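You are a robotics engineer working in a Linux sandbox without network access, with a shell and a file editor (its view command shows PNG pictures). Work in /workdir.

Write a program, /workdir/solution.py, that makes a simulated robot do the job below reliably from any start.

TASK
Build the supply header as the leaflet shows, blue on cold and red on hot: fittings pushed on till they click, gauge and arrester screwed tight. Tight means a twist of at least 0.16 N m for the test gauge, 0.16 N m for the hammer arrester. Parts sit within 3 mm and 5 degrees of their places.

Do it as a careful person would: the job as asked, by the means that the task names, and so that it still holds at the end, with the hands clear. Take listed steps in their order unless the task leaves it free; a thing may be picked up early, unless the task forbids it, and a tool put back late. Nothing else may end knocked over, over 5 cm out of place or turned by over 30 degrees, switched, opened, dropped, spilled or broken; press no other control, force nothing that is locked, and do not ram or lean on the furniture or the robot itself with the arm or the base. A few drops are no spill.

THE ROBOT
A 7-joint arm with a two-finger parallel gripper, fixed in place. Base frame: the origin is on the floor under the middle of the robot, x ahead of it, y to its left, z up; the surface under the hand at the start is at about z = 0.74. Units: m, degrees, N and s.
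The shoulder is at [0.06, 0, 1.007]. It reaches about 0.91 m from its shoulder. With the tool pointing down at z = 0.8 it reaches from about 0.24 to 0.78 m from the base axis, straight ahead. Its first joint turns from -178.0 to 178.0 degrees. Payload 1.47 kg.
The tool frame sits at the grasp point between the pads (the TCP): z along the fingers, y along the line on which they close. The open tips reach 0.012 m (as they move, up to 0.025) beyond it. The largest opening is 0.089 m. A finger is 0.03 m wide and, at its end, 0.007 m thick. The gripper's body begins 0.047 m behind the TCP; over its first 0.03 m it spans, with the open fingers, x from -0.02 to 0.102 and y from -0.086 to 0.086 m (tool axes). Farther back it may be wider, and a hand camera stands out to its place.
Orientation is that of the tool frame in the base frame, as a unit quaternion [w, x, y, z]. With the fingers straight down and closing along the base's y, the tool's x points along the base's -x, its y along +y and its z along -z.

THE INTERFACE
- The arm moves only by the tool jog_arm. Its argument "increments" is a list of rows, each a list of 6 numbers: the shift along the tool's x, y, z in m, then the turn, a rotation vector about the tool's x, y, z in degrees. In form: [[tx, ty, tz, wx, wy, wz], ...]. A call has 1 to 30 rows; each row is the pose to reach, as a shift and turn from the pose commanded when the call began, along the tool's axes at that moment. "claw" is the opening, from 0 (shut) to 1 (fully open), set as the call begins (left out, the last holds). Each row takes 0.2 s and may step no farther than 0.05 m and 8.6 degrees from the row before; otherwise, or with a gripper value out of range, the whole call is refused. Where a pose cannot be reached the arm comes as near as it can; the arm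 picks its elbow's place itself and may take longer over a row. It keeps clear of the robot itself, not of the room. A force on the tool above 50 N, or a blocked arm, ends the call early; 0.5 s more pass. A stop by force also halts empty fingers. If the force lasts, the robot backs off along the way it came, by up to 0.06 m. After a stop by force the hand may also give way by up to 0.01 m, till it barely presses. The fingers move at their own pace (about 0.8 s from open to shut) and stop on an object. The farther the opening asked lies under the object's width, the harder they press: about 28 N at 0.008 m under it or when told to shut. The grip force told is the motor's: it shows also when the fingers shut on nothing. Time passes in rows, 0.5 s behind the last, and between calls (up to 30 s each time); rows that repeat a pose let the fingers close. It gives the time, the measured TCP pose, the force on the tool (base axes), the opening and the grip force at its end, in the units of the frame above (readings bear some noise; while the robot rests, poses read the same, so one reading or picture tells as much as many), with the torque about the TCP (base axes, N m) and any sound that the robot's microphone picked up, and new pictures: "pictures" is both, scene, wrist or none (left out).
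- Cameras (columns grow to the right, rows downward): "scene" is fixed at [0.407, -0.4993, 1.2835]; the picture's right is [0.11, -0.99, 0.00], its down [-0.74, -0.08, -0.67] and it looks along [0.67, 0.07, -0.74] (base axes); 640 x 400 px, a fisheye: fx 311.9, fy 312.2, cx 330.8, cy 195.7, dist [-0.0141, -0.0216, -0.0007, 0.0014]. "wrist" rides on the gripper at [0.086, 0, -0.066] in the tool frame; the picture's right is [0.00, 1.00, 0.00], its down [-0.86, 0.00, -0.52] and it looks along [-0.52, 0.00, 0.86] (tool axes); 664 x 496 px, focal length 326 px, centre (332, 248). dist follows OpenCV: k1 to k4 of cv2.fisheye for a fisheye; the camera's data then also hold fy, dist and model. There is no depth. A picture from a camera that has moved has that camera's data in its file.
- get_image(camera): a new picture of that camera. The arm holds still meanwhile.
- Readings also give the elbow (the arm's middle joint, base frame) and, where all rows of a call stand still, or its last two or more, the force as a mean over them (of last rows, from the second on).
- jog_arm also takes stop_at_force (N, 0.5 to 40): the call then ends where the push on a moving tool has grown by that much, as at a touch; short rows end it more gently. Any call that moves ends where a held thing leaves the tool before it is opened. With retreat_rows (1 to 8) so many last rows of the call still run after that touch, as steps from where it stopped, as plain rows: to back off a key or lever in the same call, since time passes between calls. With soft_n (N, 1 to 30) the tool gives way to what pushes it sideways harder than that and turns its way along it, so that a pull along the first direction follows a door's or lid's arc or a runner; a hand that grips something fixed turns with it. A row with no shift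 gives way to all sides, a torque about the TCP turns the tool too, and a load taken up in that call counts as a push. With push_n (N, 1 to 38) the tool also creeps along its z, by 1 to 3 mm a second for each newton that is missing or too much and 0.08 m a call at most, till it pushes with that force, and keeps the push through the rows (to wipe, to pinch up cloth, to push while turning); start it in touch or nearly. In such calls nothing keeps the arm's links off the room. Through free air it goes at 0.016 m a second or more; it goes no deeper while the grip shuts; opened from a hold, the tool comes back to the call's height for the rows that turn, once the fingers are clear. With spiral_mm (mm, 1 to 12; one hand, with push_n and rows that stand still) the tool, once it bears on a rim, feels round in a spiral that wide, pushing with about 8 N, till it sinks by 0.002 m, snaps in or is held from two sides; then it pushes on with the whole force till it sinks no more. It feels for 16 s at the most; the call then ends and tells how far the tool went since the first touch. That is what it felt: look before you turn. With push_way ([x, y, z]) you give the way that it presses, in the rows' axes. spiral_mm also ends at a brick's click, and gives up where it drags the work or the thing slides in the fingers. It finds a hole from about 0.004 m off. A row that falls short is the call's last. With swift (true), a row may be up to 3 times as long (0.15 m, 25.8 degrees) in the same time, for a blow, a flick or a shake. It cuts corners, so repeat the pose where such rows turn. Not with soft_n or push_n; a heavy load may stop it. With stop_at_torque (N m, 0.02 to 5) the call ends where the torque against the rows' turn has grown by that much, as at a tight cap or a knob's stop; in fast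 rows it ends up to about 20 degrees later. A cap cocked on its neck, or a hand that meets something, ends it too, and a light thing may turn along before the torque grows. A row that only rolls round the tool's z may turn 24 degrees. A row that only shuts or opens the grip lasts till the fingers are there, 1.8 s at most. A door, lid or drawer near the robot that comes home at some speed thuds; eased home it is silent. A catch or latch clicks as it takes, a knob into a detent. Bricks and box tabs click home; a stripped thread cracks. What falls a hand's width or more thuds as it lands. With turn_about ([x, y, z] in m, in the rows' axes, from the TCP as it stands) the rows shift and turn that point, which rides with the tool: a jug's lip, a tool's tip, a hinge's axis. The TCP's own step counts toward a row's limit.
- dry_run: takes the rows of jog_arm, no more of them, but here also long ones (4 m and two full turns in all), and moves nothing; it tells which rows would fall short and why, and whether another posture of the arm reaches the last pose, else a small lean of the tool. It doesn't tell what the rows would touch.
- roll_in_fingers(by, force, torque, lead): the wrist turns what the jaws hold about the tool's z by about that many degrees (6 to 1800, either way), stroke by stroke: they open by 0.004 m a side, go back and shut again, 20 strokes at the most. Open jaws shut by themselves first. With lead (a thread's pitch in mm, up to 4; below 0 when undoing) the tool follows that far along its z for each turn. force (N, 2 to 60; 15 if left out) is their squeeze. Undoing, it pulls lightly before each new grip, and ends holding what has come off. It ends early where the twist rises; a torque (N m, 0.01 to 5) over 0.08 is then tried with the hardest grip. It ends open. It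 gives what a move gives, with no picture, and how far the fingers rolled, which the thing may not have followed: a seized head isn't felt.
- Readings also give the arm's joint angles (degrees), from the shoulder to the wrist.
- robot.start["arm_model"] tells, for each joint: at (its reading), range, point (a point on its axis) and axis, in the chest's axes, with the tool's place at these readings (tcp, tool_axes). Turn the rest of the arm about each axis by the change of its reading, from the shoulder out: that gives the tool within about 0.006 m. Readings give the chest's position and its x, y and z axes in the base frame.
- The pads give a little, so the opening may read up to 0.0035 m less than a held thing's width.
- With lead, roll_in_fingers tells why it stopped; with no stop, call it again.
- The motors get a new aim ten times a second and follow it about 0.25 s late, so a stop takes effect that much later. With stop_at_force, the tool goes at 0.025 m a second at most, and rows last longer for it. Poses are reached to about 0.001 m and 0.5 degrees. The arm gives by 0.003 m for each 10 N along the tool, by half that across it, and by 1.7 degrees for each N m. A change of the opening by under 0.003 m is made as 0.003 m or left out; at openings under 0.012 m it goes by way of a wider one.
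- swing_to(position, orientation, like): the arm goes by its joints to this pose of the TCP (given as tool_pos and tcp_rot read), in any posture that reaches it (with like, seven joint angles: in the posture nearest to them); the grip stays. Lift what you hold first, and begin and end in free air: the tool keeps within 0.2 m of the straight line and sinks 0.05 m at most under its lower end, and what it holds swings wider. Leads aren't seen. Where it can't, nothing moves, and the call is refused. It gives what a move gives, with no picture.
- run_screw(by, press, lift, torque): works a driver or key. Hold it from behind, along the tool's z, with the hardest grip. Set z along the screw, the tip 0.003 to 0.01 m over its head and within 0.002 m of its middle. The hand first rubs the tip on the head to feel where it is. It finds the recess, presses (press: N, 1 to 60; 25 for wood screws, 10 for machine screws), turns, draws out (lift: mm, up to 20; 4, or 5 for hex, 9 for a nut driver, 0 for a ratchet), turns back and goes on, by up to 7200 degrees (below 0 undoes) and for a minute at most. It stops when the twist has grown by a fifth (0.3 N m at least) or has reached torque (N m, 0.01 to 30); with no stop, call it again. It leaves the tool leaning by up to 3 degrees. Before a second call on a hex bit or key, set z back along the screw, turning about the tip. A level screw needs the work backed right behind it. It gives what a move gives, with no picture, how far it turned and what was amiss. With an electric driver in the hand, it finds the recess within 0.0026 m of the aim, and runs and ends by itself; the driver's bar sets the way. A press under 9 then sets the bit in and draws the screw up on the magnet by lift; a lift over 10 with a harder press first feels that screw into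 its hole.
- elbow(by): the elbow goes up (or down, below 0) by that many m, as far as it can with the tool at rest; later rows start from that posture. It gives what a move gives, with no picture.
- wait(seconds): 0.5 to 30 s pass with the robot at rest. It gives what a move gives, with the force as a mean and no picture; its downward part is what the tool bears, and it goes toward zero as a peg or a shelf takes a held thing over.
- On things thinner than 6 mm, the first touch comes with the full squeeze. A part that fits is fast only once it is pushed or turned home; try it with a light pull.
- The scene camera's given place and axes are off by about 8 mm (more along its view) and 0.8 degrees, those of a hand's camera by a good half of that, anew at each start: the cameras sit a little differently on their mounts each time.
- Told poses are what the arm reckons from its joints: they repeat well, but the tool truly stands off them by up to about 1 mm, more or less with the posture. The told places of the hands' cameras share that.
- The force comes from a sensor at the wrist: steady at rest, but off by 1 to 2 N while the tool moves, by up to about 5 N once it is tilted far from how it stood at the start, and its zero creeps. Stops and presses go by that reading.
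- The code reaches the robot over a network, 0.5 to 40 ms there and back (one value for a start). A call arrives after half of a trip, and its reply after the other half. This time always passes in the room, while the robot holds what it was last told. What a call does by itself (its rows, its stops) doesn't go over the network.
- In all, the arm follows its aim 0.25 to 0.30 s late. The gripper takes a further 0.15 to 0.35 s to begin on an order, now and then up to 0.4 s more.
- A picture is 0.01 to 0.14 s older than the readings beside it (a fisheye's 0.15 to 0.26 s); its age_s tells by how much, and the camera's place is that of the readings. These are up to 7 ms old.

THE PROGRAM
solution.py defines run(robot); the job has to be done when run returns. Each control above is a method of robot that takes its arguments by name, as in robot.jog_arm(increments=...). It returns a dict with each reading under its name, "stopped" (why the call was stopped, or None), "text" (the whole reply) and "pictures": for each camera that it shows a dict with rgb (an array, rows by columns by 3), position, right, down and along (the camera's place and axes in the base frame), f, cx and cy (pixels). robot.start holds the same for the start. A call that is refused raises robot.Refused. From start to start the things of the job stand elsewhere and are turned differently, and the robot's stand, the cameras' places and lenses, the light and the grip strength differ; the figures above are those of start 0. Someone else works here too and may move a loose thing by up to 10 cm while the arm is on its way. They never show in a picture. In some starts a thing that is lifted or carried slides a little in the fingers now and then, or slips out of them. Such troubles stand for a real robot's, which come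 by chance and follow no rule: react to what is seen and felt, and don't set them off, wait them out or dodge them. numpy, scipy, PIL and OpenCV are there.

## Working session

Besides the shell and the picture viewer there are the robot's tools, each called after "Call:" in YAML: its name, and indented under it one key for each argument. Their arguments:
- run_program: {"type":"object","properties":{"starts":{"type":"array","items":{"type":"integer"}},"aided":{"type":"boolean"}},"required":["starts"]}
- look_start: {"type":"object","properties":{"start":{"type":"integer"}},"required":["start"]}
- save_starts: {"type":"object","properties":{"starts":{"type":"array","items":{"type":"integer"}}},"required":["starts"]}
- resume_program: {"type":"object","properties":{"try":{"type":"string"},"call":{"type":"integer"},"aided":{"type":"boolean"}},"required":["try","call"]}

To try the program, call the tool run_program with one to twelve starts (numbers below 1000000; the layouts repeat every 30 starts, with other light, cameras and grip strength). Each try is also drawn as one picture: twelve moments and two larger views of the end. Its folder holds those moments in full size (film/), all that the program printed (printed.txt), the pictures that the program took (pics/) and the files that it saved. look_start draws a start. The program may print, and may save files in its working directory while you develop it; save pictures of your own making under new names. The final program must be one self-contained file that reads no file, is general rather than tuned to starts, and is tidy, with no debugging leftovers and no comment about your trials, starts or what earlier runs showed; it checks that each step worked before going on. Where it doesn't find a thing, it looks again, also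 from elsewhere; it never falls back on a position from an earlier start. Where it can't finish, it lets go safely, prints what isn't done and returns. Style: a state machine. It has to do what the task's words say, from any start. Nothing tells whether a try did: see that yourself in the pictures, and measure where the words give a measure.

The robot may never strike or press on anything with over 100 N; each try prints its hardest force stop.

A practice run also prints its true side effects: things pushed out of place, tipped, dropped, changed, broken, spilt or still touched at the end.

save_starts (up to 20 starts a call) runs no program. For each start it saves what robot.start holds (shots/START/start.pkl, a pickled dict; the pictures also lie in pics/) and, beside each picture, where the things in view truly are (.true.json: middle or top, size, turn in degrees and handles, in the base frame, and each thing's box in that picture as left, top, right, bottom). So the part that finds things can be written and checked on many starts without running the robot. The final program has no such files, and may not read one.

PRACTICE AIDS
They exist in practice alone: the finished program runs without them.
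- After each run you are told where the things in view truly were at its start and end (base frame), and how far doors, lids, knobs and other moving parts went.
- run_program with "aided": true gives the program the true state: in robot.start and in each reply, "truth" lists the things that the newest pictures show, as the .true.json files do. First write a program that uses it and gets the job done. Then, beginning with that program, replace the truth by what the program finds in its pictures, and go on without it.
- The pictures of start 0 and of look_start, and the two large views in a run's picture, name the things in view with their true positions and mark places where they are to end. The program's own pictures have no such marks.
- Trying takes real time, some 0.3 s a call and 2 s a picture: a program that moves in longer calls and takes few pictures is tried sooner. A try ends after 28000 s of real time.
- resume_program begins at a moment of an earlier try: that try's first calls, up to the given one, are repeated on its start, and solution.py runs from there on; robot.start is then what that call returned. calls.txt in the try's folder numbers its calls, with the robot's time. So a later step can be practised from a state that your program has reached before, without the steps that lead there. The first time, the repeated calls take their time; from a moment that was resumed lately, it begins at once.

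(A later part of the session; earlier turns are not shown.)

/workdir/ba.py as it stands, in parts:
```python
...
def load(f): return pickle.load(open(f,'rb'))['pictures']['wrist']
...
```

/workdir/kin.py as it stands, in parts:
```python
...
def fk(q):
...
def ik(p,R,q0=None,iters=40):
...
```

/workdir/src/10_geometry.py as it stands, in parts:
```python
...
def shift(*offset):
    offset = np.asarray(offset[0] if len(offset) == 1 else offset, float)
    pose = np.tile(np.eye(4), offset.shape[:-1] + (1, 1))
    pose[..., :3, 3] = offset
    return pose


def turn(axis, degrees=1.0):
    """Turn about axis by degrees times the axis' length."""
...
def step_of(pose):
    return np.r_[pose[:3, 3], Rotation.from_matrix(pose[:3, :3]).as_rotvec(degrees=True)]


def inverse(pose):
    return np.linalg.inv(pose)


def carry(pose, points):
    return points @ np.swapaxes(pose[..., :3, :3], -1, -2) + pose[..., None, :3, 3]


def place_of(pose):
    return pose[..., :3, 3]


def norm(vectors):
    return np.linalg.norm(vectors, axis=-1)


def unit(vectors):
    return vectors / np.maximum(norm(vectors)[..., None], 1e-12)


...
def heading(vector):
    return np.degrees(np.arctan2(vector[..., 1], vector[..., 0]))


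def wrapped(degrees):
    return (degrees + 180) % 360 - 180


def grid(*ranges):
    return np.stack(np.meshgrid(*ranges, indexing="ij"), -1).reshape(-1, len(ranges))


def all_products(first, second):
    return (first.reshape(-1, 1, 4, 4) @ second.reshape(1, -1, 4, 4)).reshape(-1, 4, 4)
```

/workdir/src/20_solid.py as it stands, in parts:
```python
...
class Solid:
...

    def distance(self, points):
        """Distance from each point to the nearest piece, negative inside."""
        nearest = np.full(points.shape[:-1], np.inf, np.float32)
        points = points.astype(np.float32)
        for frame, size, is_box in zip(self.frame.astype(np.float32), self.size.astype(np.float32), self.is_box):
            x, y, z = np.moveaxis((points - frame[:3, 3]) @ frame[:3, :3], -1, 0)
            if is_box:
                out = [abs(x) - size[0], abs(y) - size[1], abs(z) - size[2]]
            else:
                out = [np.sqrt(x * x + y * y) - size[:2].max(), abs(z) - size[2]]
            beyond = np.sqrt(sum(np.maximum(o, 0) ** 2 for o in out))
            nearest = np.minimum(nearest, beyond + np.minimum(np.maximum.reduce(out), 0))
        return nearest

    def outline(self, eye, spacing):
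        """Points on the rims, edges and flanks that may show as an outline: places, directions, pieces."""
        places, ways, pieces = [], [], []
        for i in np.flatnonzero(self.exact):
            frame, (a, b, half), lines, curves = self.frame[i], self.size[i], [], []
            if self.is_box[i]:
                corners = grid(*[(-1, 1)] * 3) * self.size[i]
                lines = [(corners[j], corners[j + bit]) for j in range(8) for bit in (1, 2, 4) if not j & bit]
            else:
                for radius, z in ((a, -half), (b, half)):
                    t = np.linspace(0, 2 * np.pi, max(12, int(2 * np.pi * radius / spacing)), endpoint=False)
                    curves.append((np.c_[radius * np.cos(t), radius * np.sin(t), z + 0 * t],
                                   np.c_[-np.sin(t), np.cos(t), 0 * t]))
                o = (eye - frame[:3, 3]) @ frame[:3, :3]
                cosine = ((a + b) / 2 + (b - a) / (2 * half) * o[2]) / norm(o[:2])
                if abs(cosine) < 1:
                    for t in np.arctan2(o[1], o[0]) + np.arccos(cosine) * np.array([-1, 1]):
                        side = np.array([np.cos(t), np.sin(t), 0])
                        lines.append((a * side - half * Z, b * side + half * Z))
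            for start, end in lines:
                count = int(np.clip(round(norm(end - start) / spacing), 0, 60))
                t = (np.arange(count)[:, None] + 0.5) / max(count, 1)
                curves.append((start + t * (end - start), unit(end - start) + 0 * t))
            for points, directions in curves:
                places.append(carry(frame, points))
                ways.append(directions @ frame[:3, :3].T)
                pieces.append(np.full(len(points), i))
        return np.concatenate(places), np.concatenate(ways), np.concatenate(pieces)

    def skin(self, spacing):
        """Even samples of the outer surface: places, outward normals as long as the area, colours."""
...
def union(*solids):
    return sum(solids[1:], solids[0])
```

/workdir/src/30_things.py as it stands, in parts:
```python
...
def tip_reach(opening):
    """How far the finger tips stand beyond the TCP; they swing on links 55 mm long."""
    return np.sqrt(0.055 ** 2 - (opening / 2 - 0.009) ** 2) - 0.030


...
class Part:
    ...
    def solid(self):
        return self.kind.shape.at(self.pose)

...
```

```bash
cd /workdir; ls runs/010_start6 runs/010_start6/film; cat runs/010_start6/calls.txt | head -30; cat montage.py; python - <<'E'
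import cv2,glob
f=sorted(glob.glob('/workdir/runs/010_start6/film/*'))
print([cv2.imread(x).shape for x in f][:2])
E
```

```text
runs/010_start6:
arrester0.pkl
arrester1.pkl
arrester2.pkl
arrester3.pkl
arrester4.pkl
calls.txt
film
film.png
pics
printed.txt
solution.py
valve0.pkl
valve1.pkl
valve2.pkl
valve3.pkl
valve4.pkl

runs/010_start6/film:
00_0s.png
01_5s.png
02_17s.png
03_23s.png
04_29s.png
05_37s.png
06_63s.png
07_68s.png
08_76s.png
09_82s.png
10_93s.png
11_93s.png
1 2.5 s swing_to
2 4.5 s jog_arm
3 5.4 s jog_arm
4 6.3 s jog_arm
5 7.9 s jog_arm
6 7.9 s get_image
7 9.2 s jog_arm
8 9.3 s get_image
9 12.3 s jog_arm
10 12.3 s get_image
11 13.7 s jog_arm
12 13.7 s get_image
13 16.1 s jog_arm
14 17.5 s jog_arm
15 19.8 s jog_arm
16 20.5 s jog_arm
17 20.5 s get_image
18 21.5 s jog_arm
19 22.3 s jog_arm
20 23.1 s jog_arm
21 24.8 s jog_arm
22 24.8 s get_image
23 29.0 s jog_arm
24 31.6 s jog_arm
25 32.5 s jog_arm
26 33.3 s jog_arm
27 33.3 s get_image
28 36.9 s jog_arm
29 36.9 s get_image
30 56.9 s jog_arm
import sys, cv2, numpy as np
def montage(files, out, cols=2, scale=1.0):
    ims=[cv2.imread(f) for f in files]
    ims=[cv2.resize(i,None,fx=scale,fy=scale,interpolation=cv2.INTER_AREA if scale<1 else cv2.INTER_CUBIC) for i in ims]
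    h=max(i.shape[0] for i in ims); w=max(i.shape[1] for i in ims)
    rows=(len(ims)+cols-1)//cols
    M=np.zeros((rows*h,cols*w,3),np.uint8)
    for k,i in enumerate(ims):
        r,c=divmod(k,cols); M[r*h:r*h+i.shape[0],c*w:c*w+i.shape[1]]=i
        cv2.putText(M,'/'.join(files[k].split('/')[-3:]),(c*w+3,r*h+12),0,0.4,(0,255,255),1)
    cv2.imwrite(out,M)
if __name__=='__main__':
    montage(sys.argv[4:],sys.argv[1],int(sys.argv[2]),float(sys.argv[3]))
[(400, 640, 3), (400, 640, 3)]
```

View /workdir/runs/010_start6/film.png

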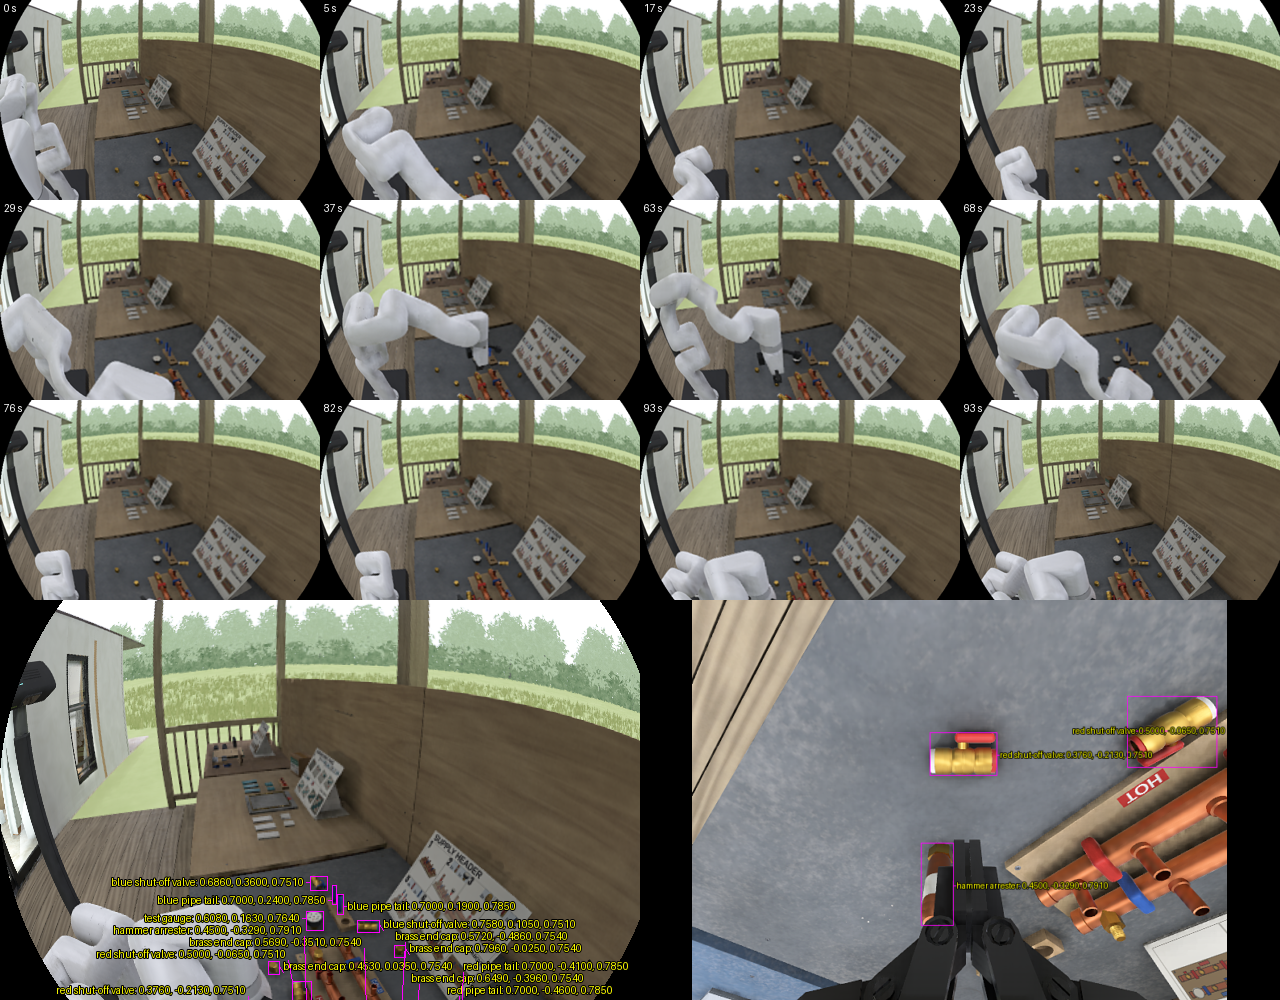

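```bash
cd /workdir; python - <<'E'
import cv2,numpy as np
a=cv2.imread('runs/010_start6/film/06_63s.png')[200:400,180:380]
b=cv2.imread('runs/010_start6/film/05_37s.png')[180:380,220:420]
cv2.imwrite('tmp/a.png',cv2.resize(np.hstack([a,b]),None,fx=3,fy=3,interpolation=cv2.INTER_CUBIC))
E
```

```text
(no output)
```

View /workdir/tmp/a.png

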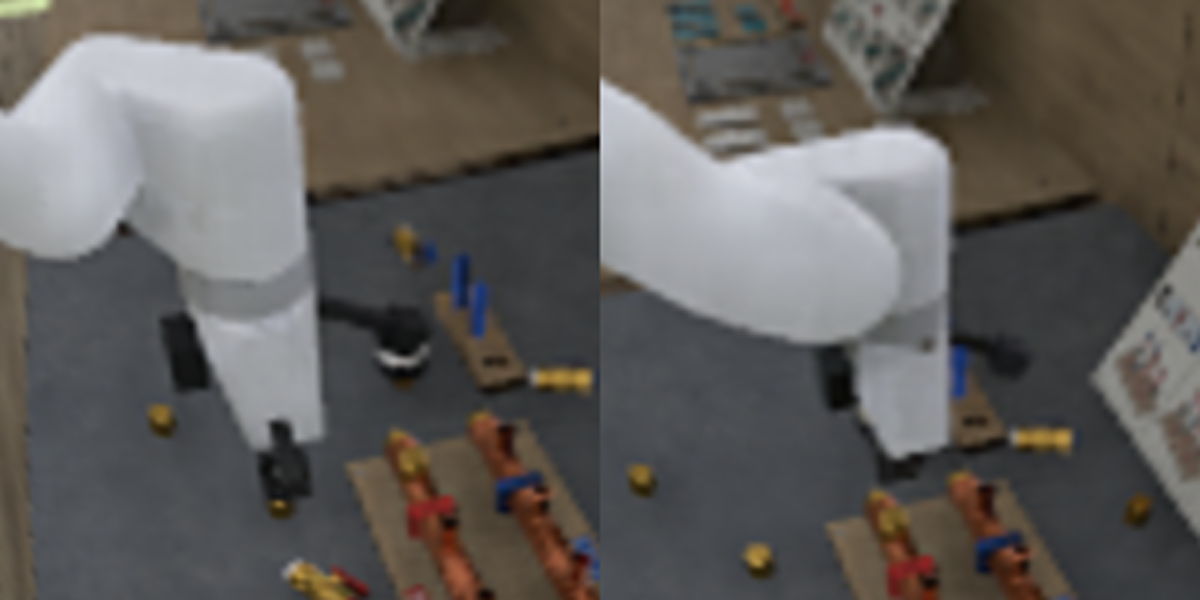

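```bash
cd /workdir; df -h . | tail -1; du -sh runs; ls runs/010_start6/pics | head; cat runs/010_start6/pics/*wrist.json | head -c 900; echo; tail -30 runs/010_start6/printed.txt | cut -c1-330; python - <<'E'
import pickle
r=pickle.load(open('/workdir/runs/010_start6/valve0.pkl','rb'))
print({k:(v if k!='rgb' else v.shape) for k,v in r['pictures']['wrist'].items()}, r['text'][:300])
import sys; sys.path.insert(0,'/workdir')
from kin import *
for n in range(0,30,4):
    s=pickle.load(open(f'/workdir/shots/{n}/start.pkl','rb')); p,R,_,_=fk(np.radians(s['joint angles'])); print(p[0]-s['tool_pos'], s['pictures']['wrist']['f'], s['pictures']['wrist']['rgb'].shape)
E
```

```text
/dev/vda        252G  1.6G   80G   2% /
127M	runs
000_scene.json
000_scene.png
000_wrist.json
000_wrist.png
007_wrist.json
007_wrist.png
009_wrist.json
009_wrist.png
012_wrist.json
012_wrist.png
{"position": [0.118, -0.3195, 1.1128], "right": [-0.0001, 1.0, 0.002], "down": [0.8551, -0.0009, 0.5184], "along": [0.5184, 0.0019, -0.8551], "f": 326.5, "cx": 332.0, "cy": 248.0, "age_s": 0.033}{"position": [0.5147, -0.4372, 0.873], "right": [-0.9879, -0.1552, 0.0005], "down": [-0.1549, 0.9856, -0.0683], "along": [0.01, -0.0674, -0.9977], "f": 326.5, "cx": 332.0, "cy": 248.0, "age_s": 0.039}{"position": [0.5139, -0.4378, 1.0027], "right": [-0.9877, -0.1565, -0.0034], "down": [-0.156, 0.9859, -0.0617], "along": [0.013, -0.0604, -0.9981], "f": 326.5, "cx": 332.0, "cy": 248.0, "age_s": 0.023}{"position": [0.4509, -0.4505, 0.8761], "right": [-1.0, 0.0018, 0.0011], "down": [0.0012, 0.0696, 0.9976], "along": [0.0018, 0.9976, -0.0696], "f": 326.5, "cx": 332.0, "cy": 248.0, "age_s": 0.025}{"position": [0.4504, -0.4484, 0.781], "right": [-1.0, 0.0015, -0.0016], "down": [-0.0016, 0.0639, 0.998], 
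touch t 36.9 [0.5719, 0.01, 0.8871] F [0.1, -0.2, 0.3] T [0.03, 0.03, 0.01] None op 0.0 22.8 {}
   truth [0.45, -0.329, 0.791] 180.0 0
spiral t 56.9 [0.5695, 0.0063, 0.8386] F [1.9, -0.7, 8.2] T [0.02, 0.04, 0.0] None op 0.0 21.7 {'the tool went since the first touch': '[-0.0021, -0.003, 0.0]'}
   truth [0.45, -0.329, 0.791] 180.0 0
roll t 59.0 [0.5679, 0.0064, 0.8385] F [-0.1, 0.0, 0.2] T [0.01, 0.02, 0.01] the jaws are shut, and hold nothing op 0.0 22.9 {'fingers rolled': '0.0', 'strokes': '0'}
ng: 0.0
grasp_force: 22.9
joint angles: [-44.6, 24.8, 48.7, 117.0, -24.9, 49.1, 18.5]
elbow: [0.1979, -0.0802, 1.2582]
chest position: [-0.0001, -0.0002, 1.007]
chest axes: [[1.0, 0.0, 0.0], [0.0, 1.0, 0.0], [0.0, 0.0, 1.0]]
fingers rolled: 0.0
strokes: 0
stopped: the jaws are shut, and hold nothing
   truth [0.45, -0.329, 0.791] 180.0 0
   truth [0.469, -0.063, 0.751] 33.0 90
off [ 0.0061675  -0.01053104  0.0110901 ]
at t 69.2 [0.4832, -0.0859, 0.7815] F [-2.1, -13.8, 23.5] T [0.71, -2.01, -1.06] None op 0.066 7.0 {}
grip t 71.1 [0.4768, -0.0731, 0.7693] F [0.4, 0.7, 1.2] T [0.0, -0.07, 0.0] None op 0.0403 27.7 {}
off [0.01654078 0.1348     0.00768124]
[-85.0, 117.9, 129.6, 98.1, -74.5, 128.7, -175.1]
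off [0.01654078 0.1348     0.10158124]
   truth [0.376, -0.213, 0.751] 134.0 90
down t 80.8 [0.4492, -0.2096, 0.8849] F [0.0, -0.2, -0.9] T [-0.01, 0.0, 0.0] None op 0.0403 27.3 {}
[ 0.44195922 -0.3463      0.78371876]
off [ 0.          0.03830222 -0.03223938]
   truth [0.376, -0.213, 0.751] 134.0 90
[-110.4, 99.8, 117.4, 133.2, -78.1, 116.7, -110.6]
grip t 90.6 [0.3758, -0.2135, 0.797] F [0.0, 0.1, 0.2] T [-0.02, 0.0, 0.0] None op 0.0 19.0 {}
   truth [0.376, -0.213, 0.751] 134.0 90
{'position': array([ 0.4651, -0.0529,  0.8748]), 'right': array([ 0.834 ,  0.5517, -0.0079]), 'down': array([ 0.5433, -0.8237, -0.1626]), 'along': array([-0.0962,  0.1313, -0.9867]), 'f': 326.5, 'cx': 332.0, 'cy': 248.0, 'age_s': 0.053, 'rgb': (496, 664, 3)} taken
[ 1.60659642e-05 -1.75983950e-04  4.88921433e-04] 326.5 (496, 664, 3)
[-0.00030719  0.00019588  0.00060791] 326.5 (496, 664, 3)
[ 4.11190549e-05  1.36222388e-04 -1.91722467e-04] 326.5 (496, 664, 3)
[-1.90867905e-04 -7.01201660e-06 -7.21246690e-06] 326.5 (496, 664, 3)
[ 5.94220787e-05 -2.76158346e-05  2.89018945e-04] 326.5 (496, 664, 3)
[-0.00020355  0.00026869 -0.000314  ] 326.5 (496, 664, 3)
[-2.60565816e-05 -1.50656846e-04 -2.18500032e-04] 326.5 (496, 664, 3)
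[-0.00032067  0.000606    0.00016356] 326.5 (496, 664, 3)
```

```bash
cd /workdir; cat > src/50_kinematics.py <<'E'
# ---------------------------------------------------------------- the arm's reach and bulk

SHOULDER = np.array([0.06, 0, 1.007])
LINKS = MM * np.array([[0, 0, 0], [0, 0, 293], [52.5, 0, 0], [-77.5, 0, 342.5], [0, 0, 0], [-76, 0, 97], [0, 0, 150]])
LOWEST = np.array([-135, -80, -60, 30, -110, -60, -160])
HIGHEST = np.array([135, 110, 60, 160, 110, 150, 160])
DOWNWARD = turn(X, 180)
HAND = union(box((-22, 22), (-52, 52), (-80, -47), DARK), box((-40, 40), (-56, 56), (-150, -80), DARK),
             box((-66, -40), (-22, 22), (-150, -92), DARK), box((62, 106), (-25, 25), (-100, -47), DARK),
             box((40, 100), (-15, 15), (-160, -100), DARK), rod(-290, -150, 46, DARK))
HAND_POINTS = HAND.skin(0.02)[0]
FINGER_POINTS = MM * np.concatenate([grid((-15, -7.5, 0, 7.5, 15), (0, 7), (0, -8)),
                                     grid((-15, -5, 5, 15), (0, 10), (-16, -26, -36)),
                                     grid((-15, -5, 5, 15), (2, 18), (-44,)),
                                     grid((-16, -5, 5, 16), (16, 28, 41), (-52,)),
                                     grid((-16, 0, 16), (41,), (-64, -76, -90))])


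def finger_points(opening):
    one = FINGER_POINTS + [0, opening / 2, tip_reach(opening)]
    return np.concatenate([one, one * [1, -1, 1]])


def forward(joints):
    """For rows of joint angles in degrees: the tool's poses, and each joint's place and axis."""
    axes, place = np.tile(np.eye(3), (len(joints), 1, 1)), np.tile(SHOULDER, (len(joints), 1))
    places, pivots = [], []
    for i, (link, angle) in enumerate(zip(LINKS, np.radians(joints).T[..., None])):
        a, b, pivot = (2, 0, 1) if i % 2 else (0, 1, 2)
        places.append(place)
        pivots.append(axes[..., pivot].copy())
        axes[..., a], axes[..., b] = (np.cos(angle) * axes[..., a] + np.sin(angle) * axes[..., b],
                                      np.cos(angle) * axes[..., b] - np.sin(angle) * axes[..., a])
        place = place + axes @ link
    tools = shift(place)
    tools[:, :3, :3] = axes * [-1, -1, 1]
    return tools, np.stack(places, 1), np.stack(pivots, 1)


def solve(tools, near=None):
    """Joint angles for these poses, with the elbow up and the forearm little rolled; NaN if there are none."""
    if near is None:
        joints = np.tile([0.0, 25, 0, 90, 0, 55, 0], (len(tools), 1))
        joints[:, 0] = heading(place_of(tools) - 0.2 * tools[:, :3, 2] - SHOULDER)
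        left = np.swapaxes(forward(joints)[0], 1, 2)[:, :3, :3] @ tools[:, :3, :3]
        joints[:, 6] = np.degrees(np.arctan2(left[:, 1, 0] - left[:, 0, 1], left[:, 0, 0] + left[:, 1, 1]))
    else:
        joints = np.tile(near, (len(tools), 1))
    for pull in [1e-3] * 9 + [0] * 6:
        at, places, pivots = forward(joints)
        twist = np.cross(at[:, :3, :3], tools[:, :3, :3], axis=1).sum(2) / 2
        miss = np.c_[place_of(tools) - place_of(at), 0.2 * twist]
        slopes = np.concatenate([np.cross(pivots, place_of(at)[:, None] - places), 0.2 * pivots], 2)
        easing = pull * np.array([0, 0, 1, 0, 0.3, 0, 0])
        step = np.linalg.solve(slopes @ np.swapaxes(slopes, 1, 2) + np.diag(easing + 2e-5),
                               slopes @ miss[..., None] - (easing * np.radians(joints))[..., None])[..., 0]
        joints = joints + np.degrees(step / np.maximum(1, abs(step).max(1, keepdims=True) / 0.4))
        joints[:, 3] = np.maximum(joints[:, 3], LOWEST[3])
    joints[:, 6] = wrapped(joints[:, 6])
    joints[(norm(miss) > 0.5 * MM) | (joints < LOWEST).any(1) | (joints > HIGHEST).any(1)] = np.nan
    return joints


def strain(joints):
    """How awkward a posture is: the arm nearly stretched, or the wrist twisted far."""
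    return (np.maximum(55 - joints[:, 3], 0) / 25 + abs(joints[:, 4]) / 200
            + abs(joints[:, 6]) / 1500 + np.maximum(abs(joints[:, 6]) - 125, 0) / 100)


def arm_gap(solid, joints):
    """The room between the solid and the hand's body, wrist and forearm."""
    tools, places, _ = forward(joints)
    forearm = places[:, 4:5] + np.linspace(0, 1, 7)[:, None] * (places[:, 3:4] - places[:, 4:5])
    return np.minimum(solid.distance(carry(tools, HAND_POINTS)).min(1), solid.distance(forearm).min(1) - 0.065)
E
python - <<'E'
import sys; sys.path.insert(0,'/workdir/dev')
from common import *
print(len(HAND_POINTS),len(FINGER_POINTS))
s=pickle.load(open('/workdir/shots/3/start.pkl','rb')); print(forward(np.array([s['joint angles']]))[0][0], s['tool_pos'])
for r in (0.35,0.45,0.6,0.7,0.78,0.85,0.92):
    T=shift(r,0,0.77)@all_products(all_products(turn(Z,np.arange(0,360,15.)),turn(Y,np.arange(-60,61,15.))),DOWNWARD)
    t0=time.time(); q=solve(T); t=time.time()-t0
    import kin; q2,e=kin.ik(T[:,:3,3],T[:,:3,:3]); q2=np.degrees(q2); q2[:,6]=wrapped(q2[:,6]); ok2=(e<5e-4)&(q2>=LOWEST).all(1)&(q2<=HIGHEST).all(1)
    ok=np.isfinite(q[:,0]); print(r,len(T),ok.sum(),ok2.sum(),(ok2&~ok).sum(),round(t,3),np.nanmax(abs(q),0).round(0) if ok.any() else '', np.nanmin(q[:,5]) if ok.any() else '')
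E
```

```text
299 73
[[-1.     -0.0017  0.0007  0.2989]
 [-0.0017  1.     -0.0004  0.3721]
 [-0.0007 -0.0005 -1.      1.0159]
 [ 0.      0.      0.      1.    ]] [0.2987, 0.3723, 1.0162]
0.35 216 74 74 0 0.012 [ 40.  37.   4. 160.  77.  92. 159.] 32.53625814858614
0.45 216 160 158 0 0.01 [ 33.  53.   8. 158. 105. 106. 160.] 1.9189458291457278
0.6 216 166 166 2 0.01 [ 29.  71.  22. 142. 103. 109. 159.] -39.713909365184755
0.7 216 144 140 0 0.01 [ 27.  71.  19. 121.  96.  89. 159.] -51.13738753299852
0.78 216 103 101 4 0.011 [ 28.  75.  35. 102. 110.  75. 151.] -39.38832271932824
0.85 216 41 39 0 0.011 [ 19.  84.  27.  81.  82.  59. 154.] -27.70834113696837
0.92 216 14 10 0 0.011 [ 15.  87.  38.  48.  52.  25. 145.] -10.470941076781216
```

```bash
cd /workdir; python - <<'E'
import re
f='src/20_solid.py'; s=open(f).read()
a=s.index('    def distance(self'); b=s.index('    def outline(self')
s=s[:a]+'''    def distance(self, points, limit=0.04):
        """Distance from each point to the nearest piece, negative inside, and no more than limit."""
        flat = points.reshape(-1, 3)
        order = np.argsort(flat[:, 2])
        x, y, z = flat[order].T.copy()
        nearest = np.full(len(flat), limit)
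        halves = np.where(self.is_box[:, None], self.size, self.size[:, [0, 0, 2]].clip(self.size[:, [1, 1, 2]]))
        extents = (abs(self.frame[:, :3, :3]) @ halves[..., None])[..., 0] + limit
        lows, highs = place_of(self.frame) - extents, place_of(self.frame) + extents
        for i in np.flatnonzero(((lows < flat.max(0, initial=-9)) & (highs > flat.min(0, initial=9))).all(1)):
            low, high, top = lows[i], highs[i], np.searchsorted(z, highs[i, 2])
            near = np.flatnonzero((x[:top] > low[0]) & (x[:top] < high[0]) & (y[:top] > low[1]) & (y[:top] < high[1]))
            out = abs((np.c_[x[near], y[near], z[near]] - place_of(self.frame[i])) @ self.frame[i, :3, :3]).T
            if not self.is_box[i]:
                out[:2] = np.hypot(out[0], out[1]), -np.ones(len(near))
            out -= halves[i][:, None]
            nearest[near] = np.minimum(nearest[near], norm(np.maximum(out, 0).T) + np.minimum(out.max(0), 0))
        return nearest[np.argsort(order)].reshape(points.shape[:-1])

'''+s[b:]
open(f,'w').write(s)
f='src/50_kinematics.py'; s=open(f).read()
s=s.replace("solid.distance(forearm).min(1) - 0.065)","solid.distance(forearm, 0.1).min(1) - 0.06)")
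s+='''

def swept(start, end, shift_step, turn_step):
    """Postures on the straight way through joint space, no farther apart than these steps."""
    tools = forward(np.linspace(start, end, 25))[0]
    shifts = norm(np.diff(place_of(tools), axis=0)).max() * 24
    turns = np.degrees(Rotation.from_matrix((inverse(tools[:-1]) @ tools[1:])[:, :3, :3]).magnitude().max()) * 24
    return np.linspace(start, end, 2 + int(max(shifts / shift_step, turns / turn_step)))


def raised(joints):
    """This posture, and others ever higher over it and nearer to the robot."""
    tool = forward(joints[None])[0][0]
    inward = unit((SHOULDER - place_of(tool)) * [1, 1, 0])
    lifts = np.array([up * Z + back * up * inward for up in (0.04, 0.08, 0.13, 0.2) for back in (0, 0.7)])
    postures = np.vstack([joints, solve(shift(lifts) @ tool, joints), [joints[0], -10, 0, 105, 0, 80, joints[6]]])
    return postures[np.isfinite(postures[:, 0])]


def route(solid, start, goal, points):
    """Postures from start to goal between which the arm and these points of the tool stay clear of
    the solid, and high enough for a part that has been put in their way; None if there are none."""
    ends = place_of(forward(np.array([start, goal]))[0])

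    def gaps(joints):
        placed = carry(forward(joints)[0], points)
        return np.c_[np.minimum(solid.distance(placed).min(1), arm_gap(solid, joints)),
                     placed[..., 2].min(1) - TABLE_Z - 0.06]

    def clear(first, second):
        if (first.tobytes(), second.tobytes()) not in checked:
            joints = swept(first, second, 0.015, 7)
            away = norm(place_of(forward(joints)[0])[:, None] - ends)
            needed = (at_ends - 0.25 * abs(at_ends) - MM + 0.25 * away[..., None]).min(1)
            checked[first.tobytes(), second.tobytes()] = (gaps(joints) >= np.minimum(needed, 0.028)).all()
        return checked[first.tobytes(), second.tobytes()]

    at_ends, checked = gaps(np.array([start, goal])), {}
    ways = [np.array([start, out, back, goal]) for out in raised(start) for back in raised(goal)]
    for way in sorted(ways, key=lambda way: norm(np.diff(way, axis=0)).sum()):
        if clear(way[0], way[1]) and clear(way[2], way[3]) and clear(way[1], way[2]):
            return way
    return None
'''
open(f,'w').write(s)
E
cat > src/60_arm.py <<'E'
# ---------------------------------------------------------------- moving

class Setback(Exception):
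    """A step didn't go as planned."""


class Arm:
    """The robot's controls in terms of poses in the base frame."""

    def __init__(self, robot):
        self.robot = robot
        self.note(robot.start)

    def note(self, reply):
        self.reply, self.opening = reply, reply["opening"]
        self.joints, self.force = np.array(reply["joint angles"]), np.array(reply["wrist_force"])
        self.tool = shift(reply["tool_pos"])
        self.tool[:3, :3] = Rotation.from_quat(np.roll(reply["tcp_rot"], -1)).as_matrix()
        return reply

    def jog(self, rows, may_stop=False, **options):
        reply = self.note(self.robot.jog_arm(increments=np.asarray(rows, float).tolist(), **options))
        if reply["stopped"] and not may_stop:
            raise Setback(reply["stopped"])
        return reply

    def stay(self, rows=1, **options):
        return self.jog(np.zeros((rows, 6)), **options)

    def set_opening(self, opening):
        self.stay(claw=float(np.clip(opening / FULL_OPENING, 0, 1)))

    def glide(self, tool, pace=0.025, **options):
        """Goes straight to a pose that is near."""
        step = step_of(inverse(self.tool) @ tool)
        count = int(np.clip(np.ceil(max(norm(step[:3]) / pace, norm(step[3:]) / 6)), 1, 30))
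        return self.jog(np.linspace(np.zeros(6), step, count + 1)[1:], **options)

    def settle(self, tool):
        """Goes straight to a pose and takes up what is left of the way."""
        for _ in range(3):
            left = step_of(inverse(self.tool) @ tool)
            if norm(left[:3]) < 0.3 * MM and norm(left[3:]) < 0.3:
                break
            self.glide(tool)

    def follow(self, tools):
        while len(tools):
            rows = np.array([step_of(step) for step in inverse(self.tool) @ tools[:30]])
            count = np.argmax(np.r_[norm(rows[:, 3:]), 180] > 140)
            self.jog(rows[:count])
            tools = tools[count:]

    def swing(self, tool):
        """Goes by the joints to a pose high over the table, in the posture that the plans assume."""
        quaternion = np.roll(Rotation.from_matrix(tool[:3, :3]).as_quat(), 1)
        self.note(self.robot.swing_to(position=place_of(tool).tolist(), orientation=quaternion.tolist(),
                                      like=solve(tool[None])[0].tolist()))

    def travel(self, tool, solid, load=np.zeros((0, 3))):
        """Goes to a pose by a way that keeps the arm and the points of its load clear of the solid."""
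        goal = solve(tool[None])[0]
        points = np.concatenate([finger_points(self.opening), load])
        way = route(solid, self.joints, goal, points) if np.isfinite(goal[0]) else None
        if way is None:
            raise Setback("there is no free way")
        for start, end in zip(way, way[1:]):
            if (start != end).any():
                self.follow(forward(swept(start, end, 0.035, 6)[1:])[0])
        self.settle(tool)
E
cat > dev/hook.py <<'E'


# ---- dev hook (not in the final program)
import pickle as _pickle, time as _time


class _Logged:
    def __init__(self, robot):
        self._robot, self._file, self.Refused, self.start = robot, open("log.pkl", "wb"), robot.Refused, robot.start
        self.count = 0
        self._save("start", {}, robot.start)

    def _save(self, name, args, reply):
        if isinstance(reply, dict):
            reply = dict(reply)
            reply["pictures"] = {k: {**v, "rgb": cv2.imencode(".png", np.asarray(v["rgb"]), [cv2.IMWRITE_PNG_COMPRESSION, 1])[1]}
                                 for k, v in (reply.get("pictures") or {}).items()}
        _pickle.dump((name, args, reply), self._file)
        self._file.flush()

    def __getattr__(self, name):
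        def call(**args):
            self.count += 1
            try:
                reply = getattr(self._robot, name)(**args)
            except self.Refused as error:
                self._save(name, args, str(error))
                raise
            self._save(name, args, reply)
            return reply
        return call


_run = run


def run(robot):
    _run(_Logged(robot))
E
cat > build.sh <<'E'
#!/bin/bash
# build.sh [dev [extra files]] : concatenates src into solution.py
cd /workdir
if [ "$1" = dev ]; then shift; cat src/*.py "$@" dev/hook.py > solution.py; else cat src/*.py > solution.py; fi
python -m py_compile solution.py && wc -l solution.py
E
chmod +x build.sh
for f in src/*.py; do python - "$f" <<'E'
import sys
s=open(sys.argv[1]).read().rstrip('\n')+'\n\n\n'; open(sys.argv[1],'w').write(s)
E
done
cat > dev/x_survey.py <<'E'
def view(azimuth, out, height, tilt, spin=0):
    return shift(SHOULDER * [1, 1, 0]) @ turn(Z, azimuth) @ shift(out, 0, height) @ turn(Y, -tilt) @ DOWNWARD @ turn(Z, spin)


def run(robot):
    np.set_printoptions(precision=1, suppress=True)
    arm = Arm(robot)
    arm.swing(view(-75, 0.56, 1.08, 31))
    things = {}
    for az in (-75, -45, -15, 15, 45, 75):
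        arm.travel(view(az, 0.56, 1.08, 31), TABLE)
        for t in robot.get_image(camera="wrist")["truth"]:
            things[tuple(t["centre"])] = t
    tails = [np.mean([t["centre"] for t in things.values() if t["name"] == c + " pipe tail"], 0) for c in ("blue", "red")]
    board = shift(np.mean(tails, 0) * [1, 1, 0] + [0, 0, TABLE_Z]) @ turn(Z, heading(tails[0] - tails[1]) - 90) @ shift(-0.09, 0, 0)
    for yaw in (125, 45, -45, -125):
        az = heading(place_of(board) - SHOULDER)
        tool = shift(place_of(board) + [0, 0, 0.25]) @ turn(Z, az) @ turn(Y, -12) @ turn(Z, yaw) @ DOWNWARD
        tool = shift(-0.25 * np.tan(np.radians(12)) * np.r_[np.cos(np.radians(az)), np.sin(np.radians(az)), 0]) @ tool @ shift(0.06, 0, 0)
        arm.travel(tool, TABLE)
        print(arm.joints, solve(tool[None])[0])
        robot.get_image(camera="wrist")
    leaf = board @ shift(0.03, 0, 0.27) @ turn(Y, -88) @ DOWNWARD
    leaf = view(az, 0.66, 1.0, 85)
    arm.travel(leaf, TABLE)
    print(arm.joints, solve(leaf[None])[0])
    robot.get_image(camera="wrist")
    print(len(things))
E
./build.sh dev dev/x_survey.py
```

```text
861 solution.py
```

Call:
run_program:
  starts: [0,4]
  aided: true

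```text
start 0: the program crashed; ended at 53 s after 46 calls; force stops 0; side effects: none; picture: runs/011_start0/film.png
truly, at the start (base frame, m): blue shut-off valve middle [0.736, -0.012, 0.751], turned 30.0 degrees; blue pipe tail middle [0.7, 0.24, 0.785], turned -90.0 degrees; brass end cap middle [0.42, 0.005, 0.754], turned -61.0 degrees; blue shut-off valve middle [0.677, 0.35, 0.751], turned -73.0 degrees; blue pipe tail middle [0.7, 0.19, 0.785], turned -90.0 degrees; brass end cap middle [0.499, 0.188, 0.754], turned -77.0 degrees; brass end cap middle [0.538, 0.355, 0.754], turned 24.0 degrees; test gauge middle [0.722, -0.093, 0.764], turned -108.0 degrees; red shut-off valve middle [0.744, -0.211, 0.751], turned -104.0 degrees; red pipe tail middle [0.7, -0.46, 0.785], turned -90.0 degrees; brass end cap middle [0.413, -0.105, 0.754], turned -75.0 degrees; red shut-off valve middle [0.594, -0.412, 0.751], turned 21.0 degrees; red pipe tail middle [0.7, -0.41, 0.785], turned -90.0 degrees; brass end cap middle [0.648, -0.524, 0.754], turned 95.0 degrees; brass end cap middle [0.747, -0.294, 0.754], turned 60.0 degrees; hammer arrester middle [0.411, -0.504, 0.754], turned 40.0 degrees
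truly, at the end (base frame, m): blue shut-off valve middle [0.736, -0.012, 0.751], turned 30.0 degrees; blue pipe tail middle [0.7, 0.24, 0.785], turned -90.0 degrees; brass end cap middle [0.42, 0.005, 0.754], turned -61.0 degrees; blue pipe tail middle [0.7, 0.19, 0.785], turned -90.0 degrees; brass end cap middle [0.499, 0.188, 0.754], turned -77.0 degrees; brass end cap middle [0.538, 0.355, 0.754], turned 24.0 degrees; test gauge middle [0.722, -0.093, 0.764], turned -108.0 degrees; red shut-off valve middle [0.744, -0.211, 0.751], turned -104.0 degrees; red pipe tail middle [0.7, -0.46, 0.785], turned -90.0 degrees; brass end cap middle [0.413, -0.105, 0.754], turned -75.0 degrees; red shut-off valve middle [0.594, -0.412, 0.751], turned 21.0 degrees; red pipe tail middle [0.7, -0.41, 0.785], turned -90.0 degrees; brass end cap middle [0.648, -0.524, 0.754], turned 95.0 degrees; brass end cap middle [0.747, -0.294, 0.754], turned 60.0 degrees; hammer arrester middle [0.411, -0.504, 0.754], turned 40.0 degrees; leaflet middle [0.919, -0.173, 0.873], turned -96.0 degrees
[ -18.3   -7.8   12.9  126.     0.6   49.7 -119. ] [  -5.    -7.6    0.1  126.1   -1.7   49.5 -117.6]
[-18.4   6.   12.3 107.9  -2.7  54.6 -38.8] [ -6.5   5.6  -0.  108.4  -1.2  54.  -39.6]
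[-19.1   5.9   3.1 108.    1.   54.3  39.8] [-16.1   5.6   0.  108.4   1.2  54.   39.6]
[-19.9  -7.7   2.1 126.1   2.3  49.7 117.2] [-17.6  -7.6  -0.1 126.1   1.7  49.5 117.6]
Traceback (most recent call last):
  File "solution.py", line 861, in run
    _run(_Logged(robot))
    ~~~~^^^^^^^^^^^^^^^^
  File "solution.py", line 820, in run
    arm.travel(leaf, TABLE)
    ~~~~~~~~~~^^^^^^^^^^^^^
  File "solution.py", line 789, in travel
    raise Setback("there is no free way")
<run_path>.Setback: there is no free way

start 4: the program crashed; ended at 56 s after 49 calls; force stops 0; side effects: none; picture: runs/011_start4/film.png
truly, at the start (base frame, m): blue shut-off valve middle [0.567, 0.385, 0.751], turned -116.0 degrees; blue pipe tail middle [0.75, 0.54, 0.785], turned -90.0 degrees; brass end cap middle [0.814, 0.304, 0.754], turned 173.0 degrees; blue shut-off valve middle [0.46, 0.467, 0.751], turned -153.0 degrees; blue pipe tail middle [0.75, 0.49, 0.785], turned -90.0 degrees; brass end cap middle [0.559, 0.219, 0.754], turned -179.0 degrees; brass end cap middle [0.611, 0.493, 0.754], turned -39.0 degrees; test gauge middle [0.676, 0.476, 0.764], turned -108.0 degrees; red shut-off valve middle [0.764, 0.011, 0.751], turned 116.0 degrees; red pipe tail middle [0.75, -0.16, 0.785], turned -90.0 degrees; brass end cap middle [0.681, -0.243, 0.754], turned 124.0 degrees; red shut-off valve middle [0.529, 0.02, 0.751], turned 101.0 degrees; red pipe tail middle [0.75, -0.11, 0.785], turned -90.0 degrees; brass end cap middle [0.611, -0.016, 0.754], turned -60.0 degrees; brass end cap middle [0.619, -0.112, 0.754], turned 101.0 degrees; hammer arrester middle [0.839, 0.235, 0.754], turned 106.0 degrees
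truly, at the end (base frame, m): blue shut-off valve middle [0.567, 0.385, 0.751], turned -116.0 degrees; blue pipe tail middle [0.75, 0.54, 0.785], turned -90.0 degrees; brass end cap middle [0.814, 0.304, 0.754], turned 173.0 degrees; blue shut-off valve middle [0.46, 0.467, 0.751], turned -153.0 degrees; blue pipe tail middle [0.75, 0.49, 0.785], turned -90.0 degrees; brass end cap middle [0.559, 0.219, 0.754], turned -179.0 degrees; brass end cap middle [0.611, 0.493, 0.754], turned -39.0 degrees; test gauge middle [0.676, 0.476, 0.764], turned -108.0 degrees; red shut-off valve middle [0.764, 0.011, 0.751], turned 116.0 degrees; red pipe tail middle [0.75, -0.16, 0.785], turned -90.0 degrees; brass end cap middle [0.681, -0.243, 0.754], turned 124.0 degrees; red shut-off valve middle [0.529, 0.02, 0.751], turned 101.0 degrees; red pipe tail middle [0.75, -0.11, 0.785], turned -90.0 degrees; brass end cap middle [0.611, -0.016, 0.754], turned -60.0 degrees; brass end cap middle [0.619, -0.112, 0.754], turned 101.0 degrees; hammer arrester middle [0.839, 0.235, 0.754], turned 106.0 degrees
[  -8.7    6.    32.8  111.7   -5.4   51.1 -116.3] [  23.2    5.2   -0.1  111.6   -1.5   51.2 -118.6]
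[  1.   20.3  24.8  90.9 -11.2  58.7 -34.1] [ 21.9  19.   -0.1  90.7  -1.   58.4 -40.4]
[ 4.9 19.1 10.  91.  -2.9 58.1 42.6] [13.3 19.   0.1 90.7  1.  58.4 40.4]
[ 10.3   5.5   1.8 111.2   1.1  51.7 119. ] [ 12.    5.2   0.1 111.6   1.5  51.2 118.6]
Traceback (most recent call last):
  File "solution.py", line 861, in run
    _run(_Logged(robot))
    ~~~~^^^^^^^^^^^^^^^^
  File "solution.py", line 820, in run
    arm.travel(leaf, TABLE)
    ~~~~~~~~~~^^^^^^^^^^^^^
  File "solution.py", line 789, in travel
    raise Setback("there is no free way")
<run_path>.Setback: there is no free way
```

```bash
cd /workdir; python - <<'E'
f='dev/x_survey.py'; s=open(f).read()
s=s.replace("""    leaf = board @ shift(0.03, 0, 0.27) @ turn(Y, -88) @ DOWNWARD
    leaf = view(az, 0.66, 1.0, 85)
    arm.travel(leaf, TABLE)
    print(arm.joints, solve(leaf[None])[0])
    robot.get_image(camera="wrist")
""","""    leaf = view(az, norm((place_of(board) - SHOULDER)[:2]) + 0.1, 1.0, 70)
    arm.travel(leaf, TABLE)
    print(arm.joints, solve(leaf[None])[0])
    r = robot.get_image(camera="wrist")
    print([t for t in r["truth"] if t["name"] == "leaflet"])
    before = arm.tool
    r = arm.note(robot.elbow(by=0.2))
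    print(arm.joints, r["stopped"], step_of(inverse(before) @ arm.tool) * [1000, 1000, 1000, 1, 1, 1])
""").replace("""        print(arm.joints, solve(tool[None])[0])
""","")
open(f,'w').write(s)
import sys; sys.path.insert(0,'dev')
from common import *
exec(s)
for r in (0.6,0.65,0.72,0.75): print(solve(view(0,r,1.0,70)[None]))
E
./build.sh dev dev/x_survey.py
```

```text
[[  0.      12.6484  -0.     139.9314   0.     -42.5798   0.    ]]
[[  0.      19.5944  -0.     129.0996   0.     -38.694    0.    ]]
[[  0.      29.6112  -0.     112.5049   0.     -32.1161  -0.    ]]
[[  0.      34.1932  -0.     104.6339   0.     -28.8271  -0.    ]]
863 solution.py
```

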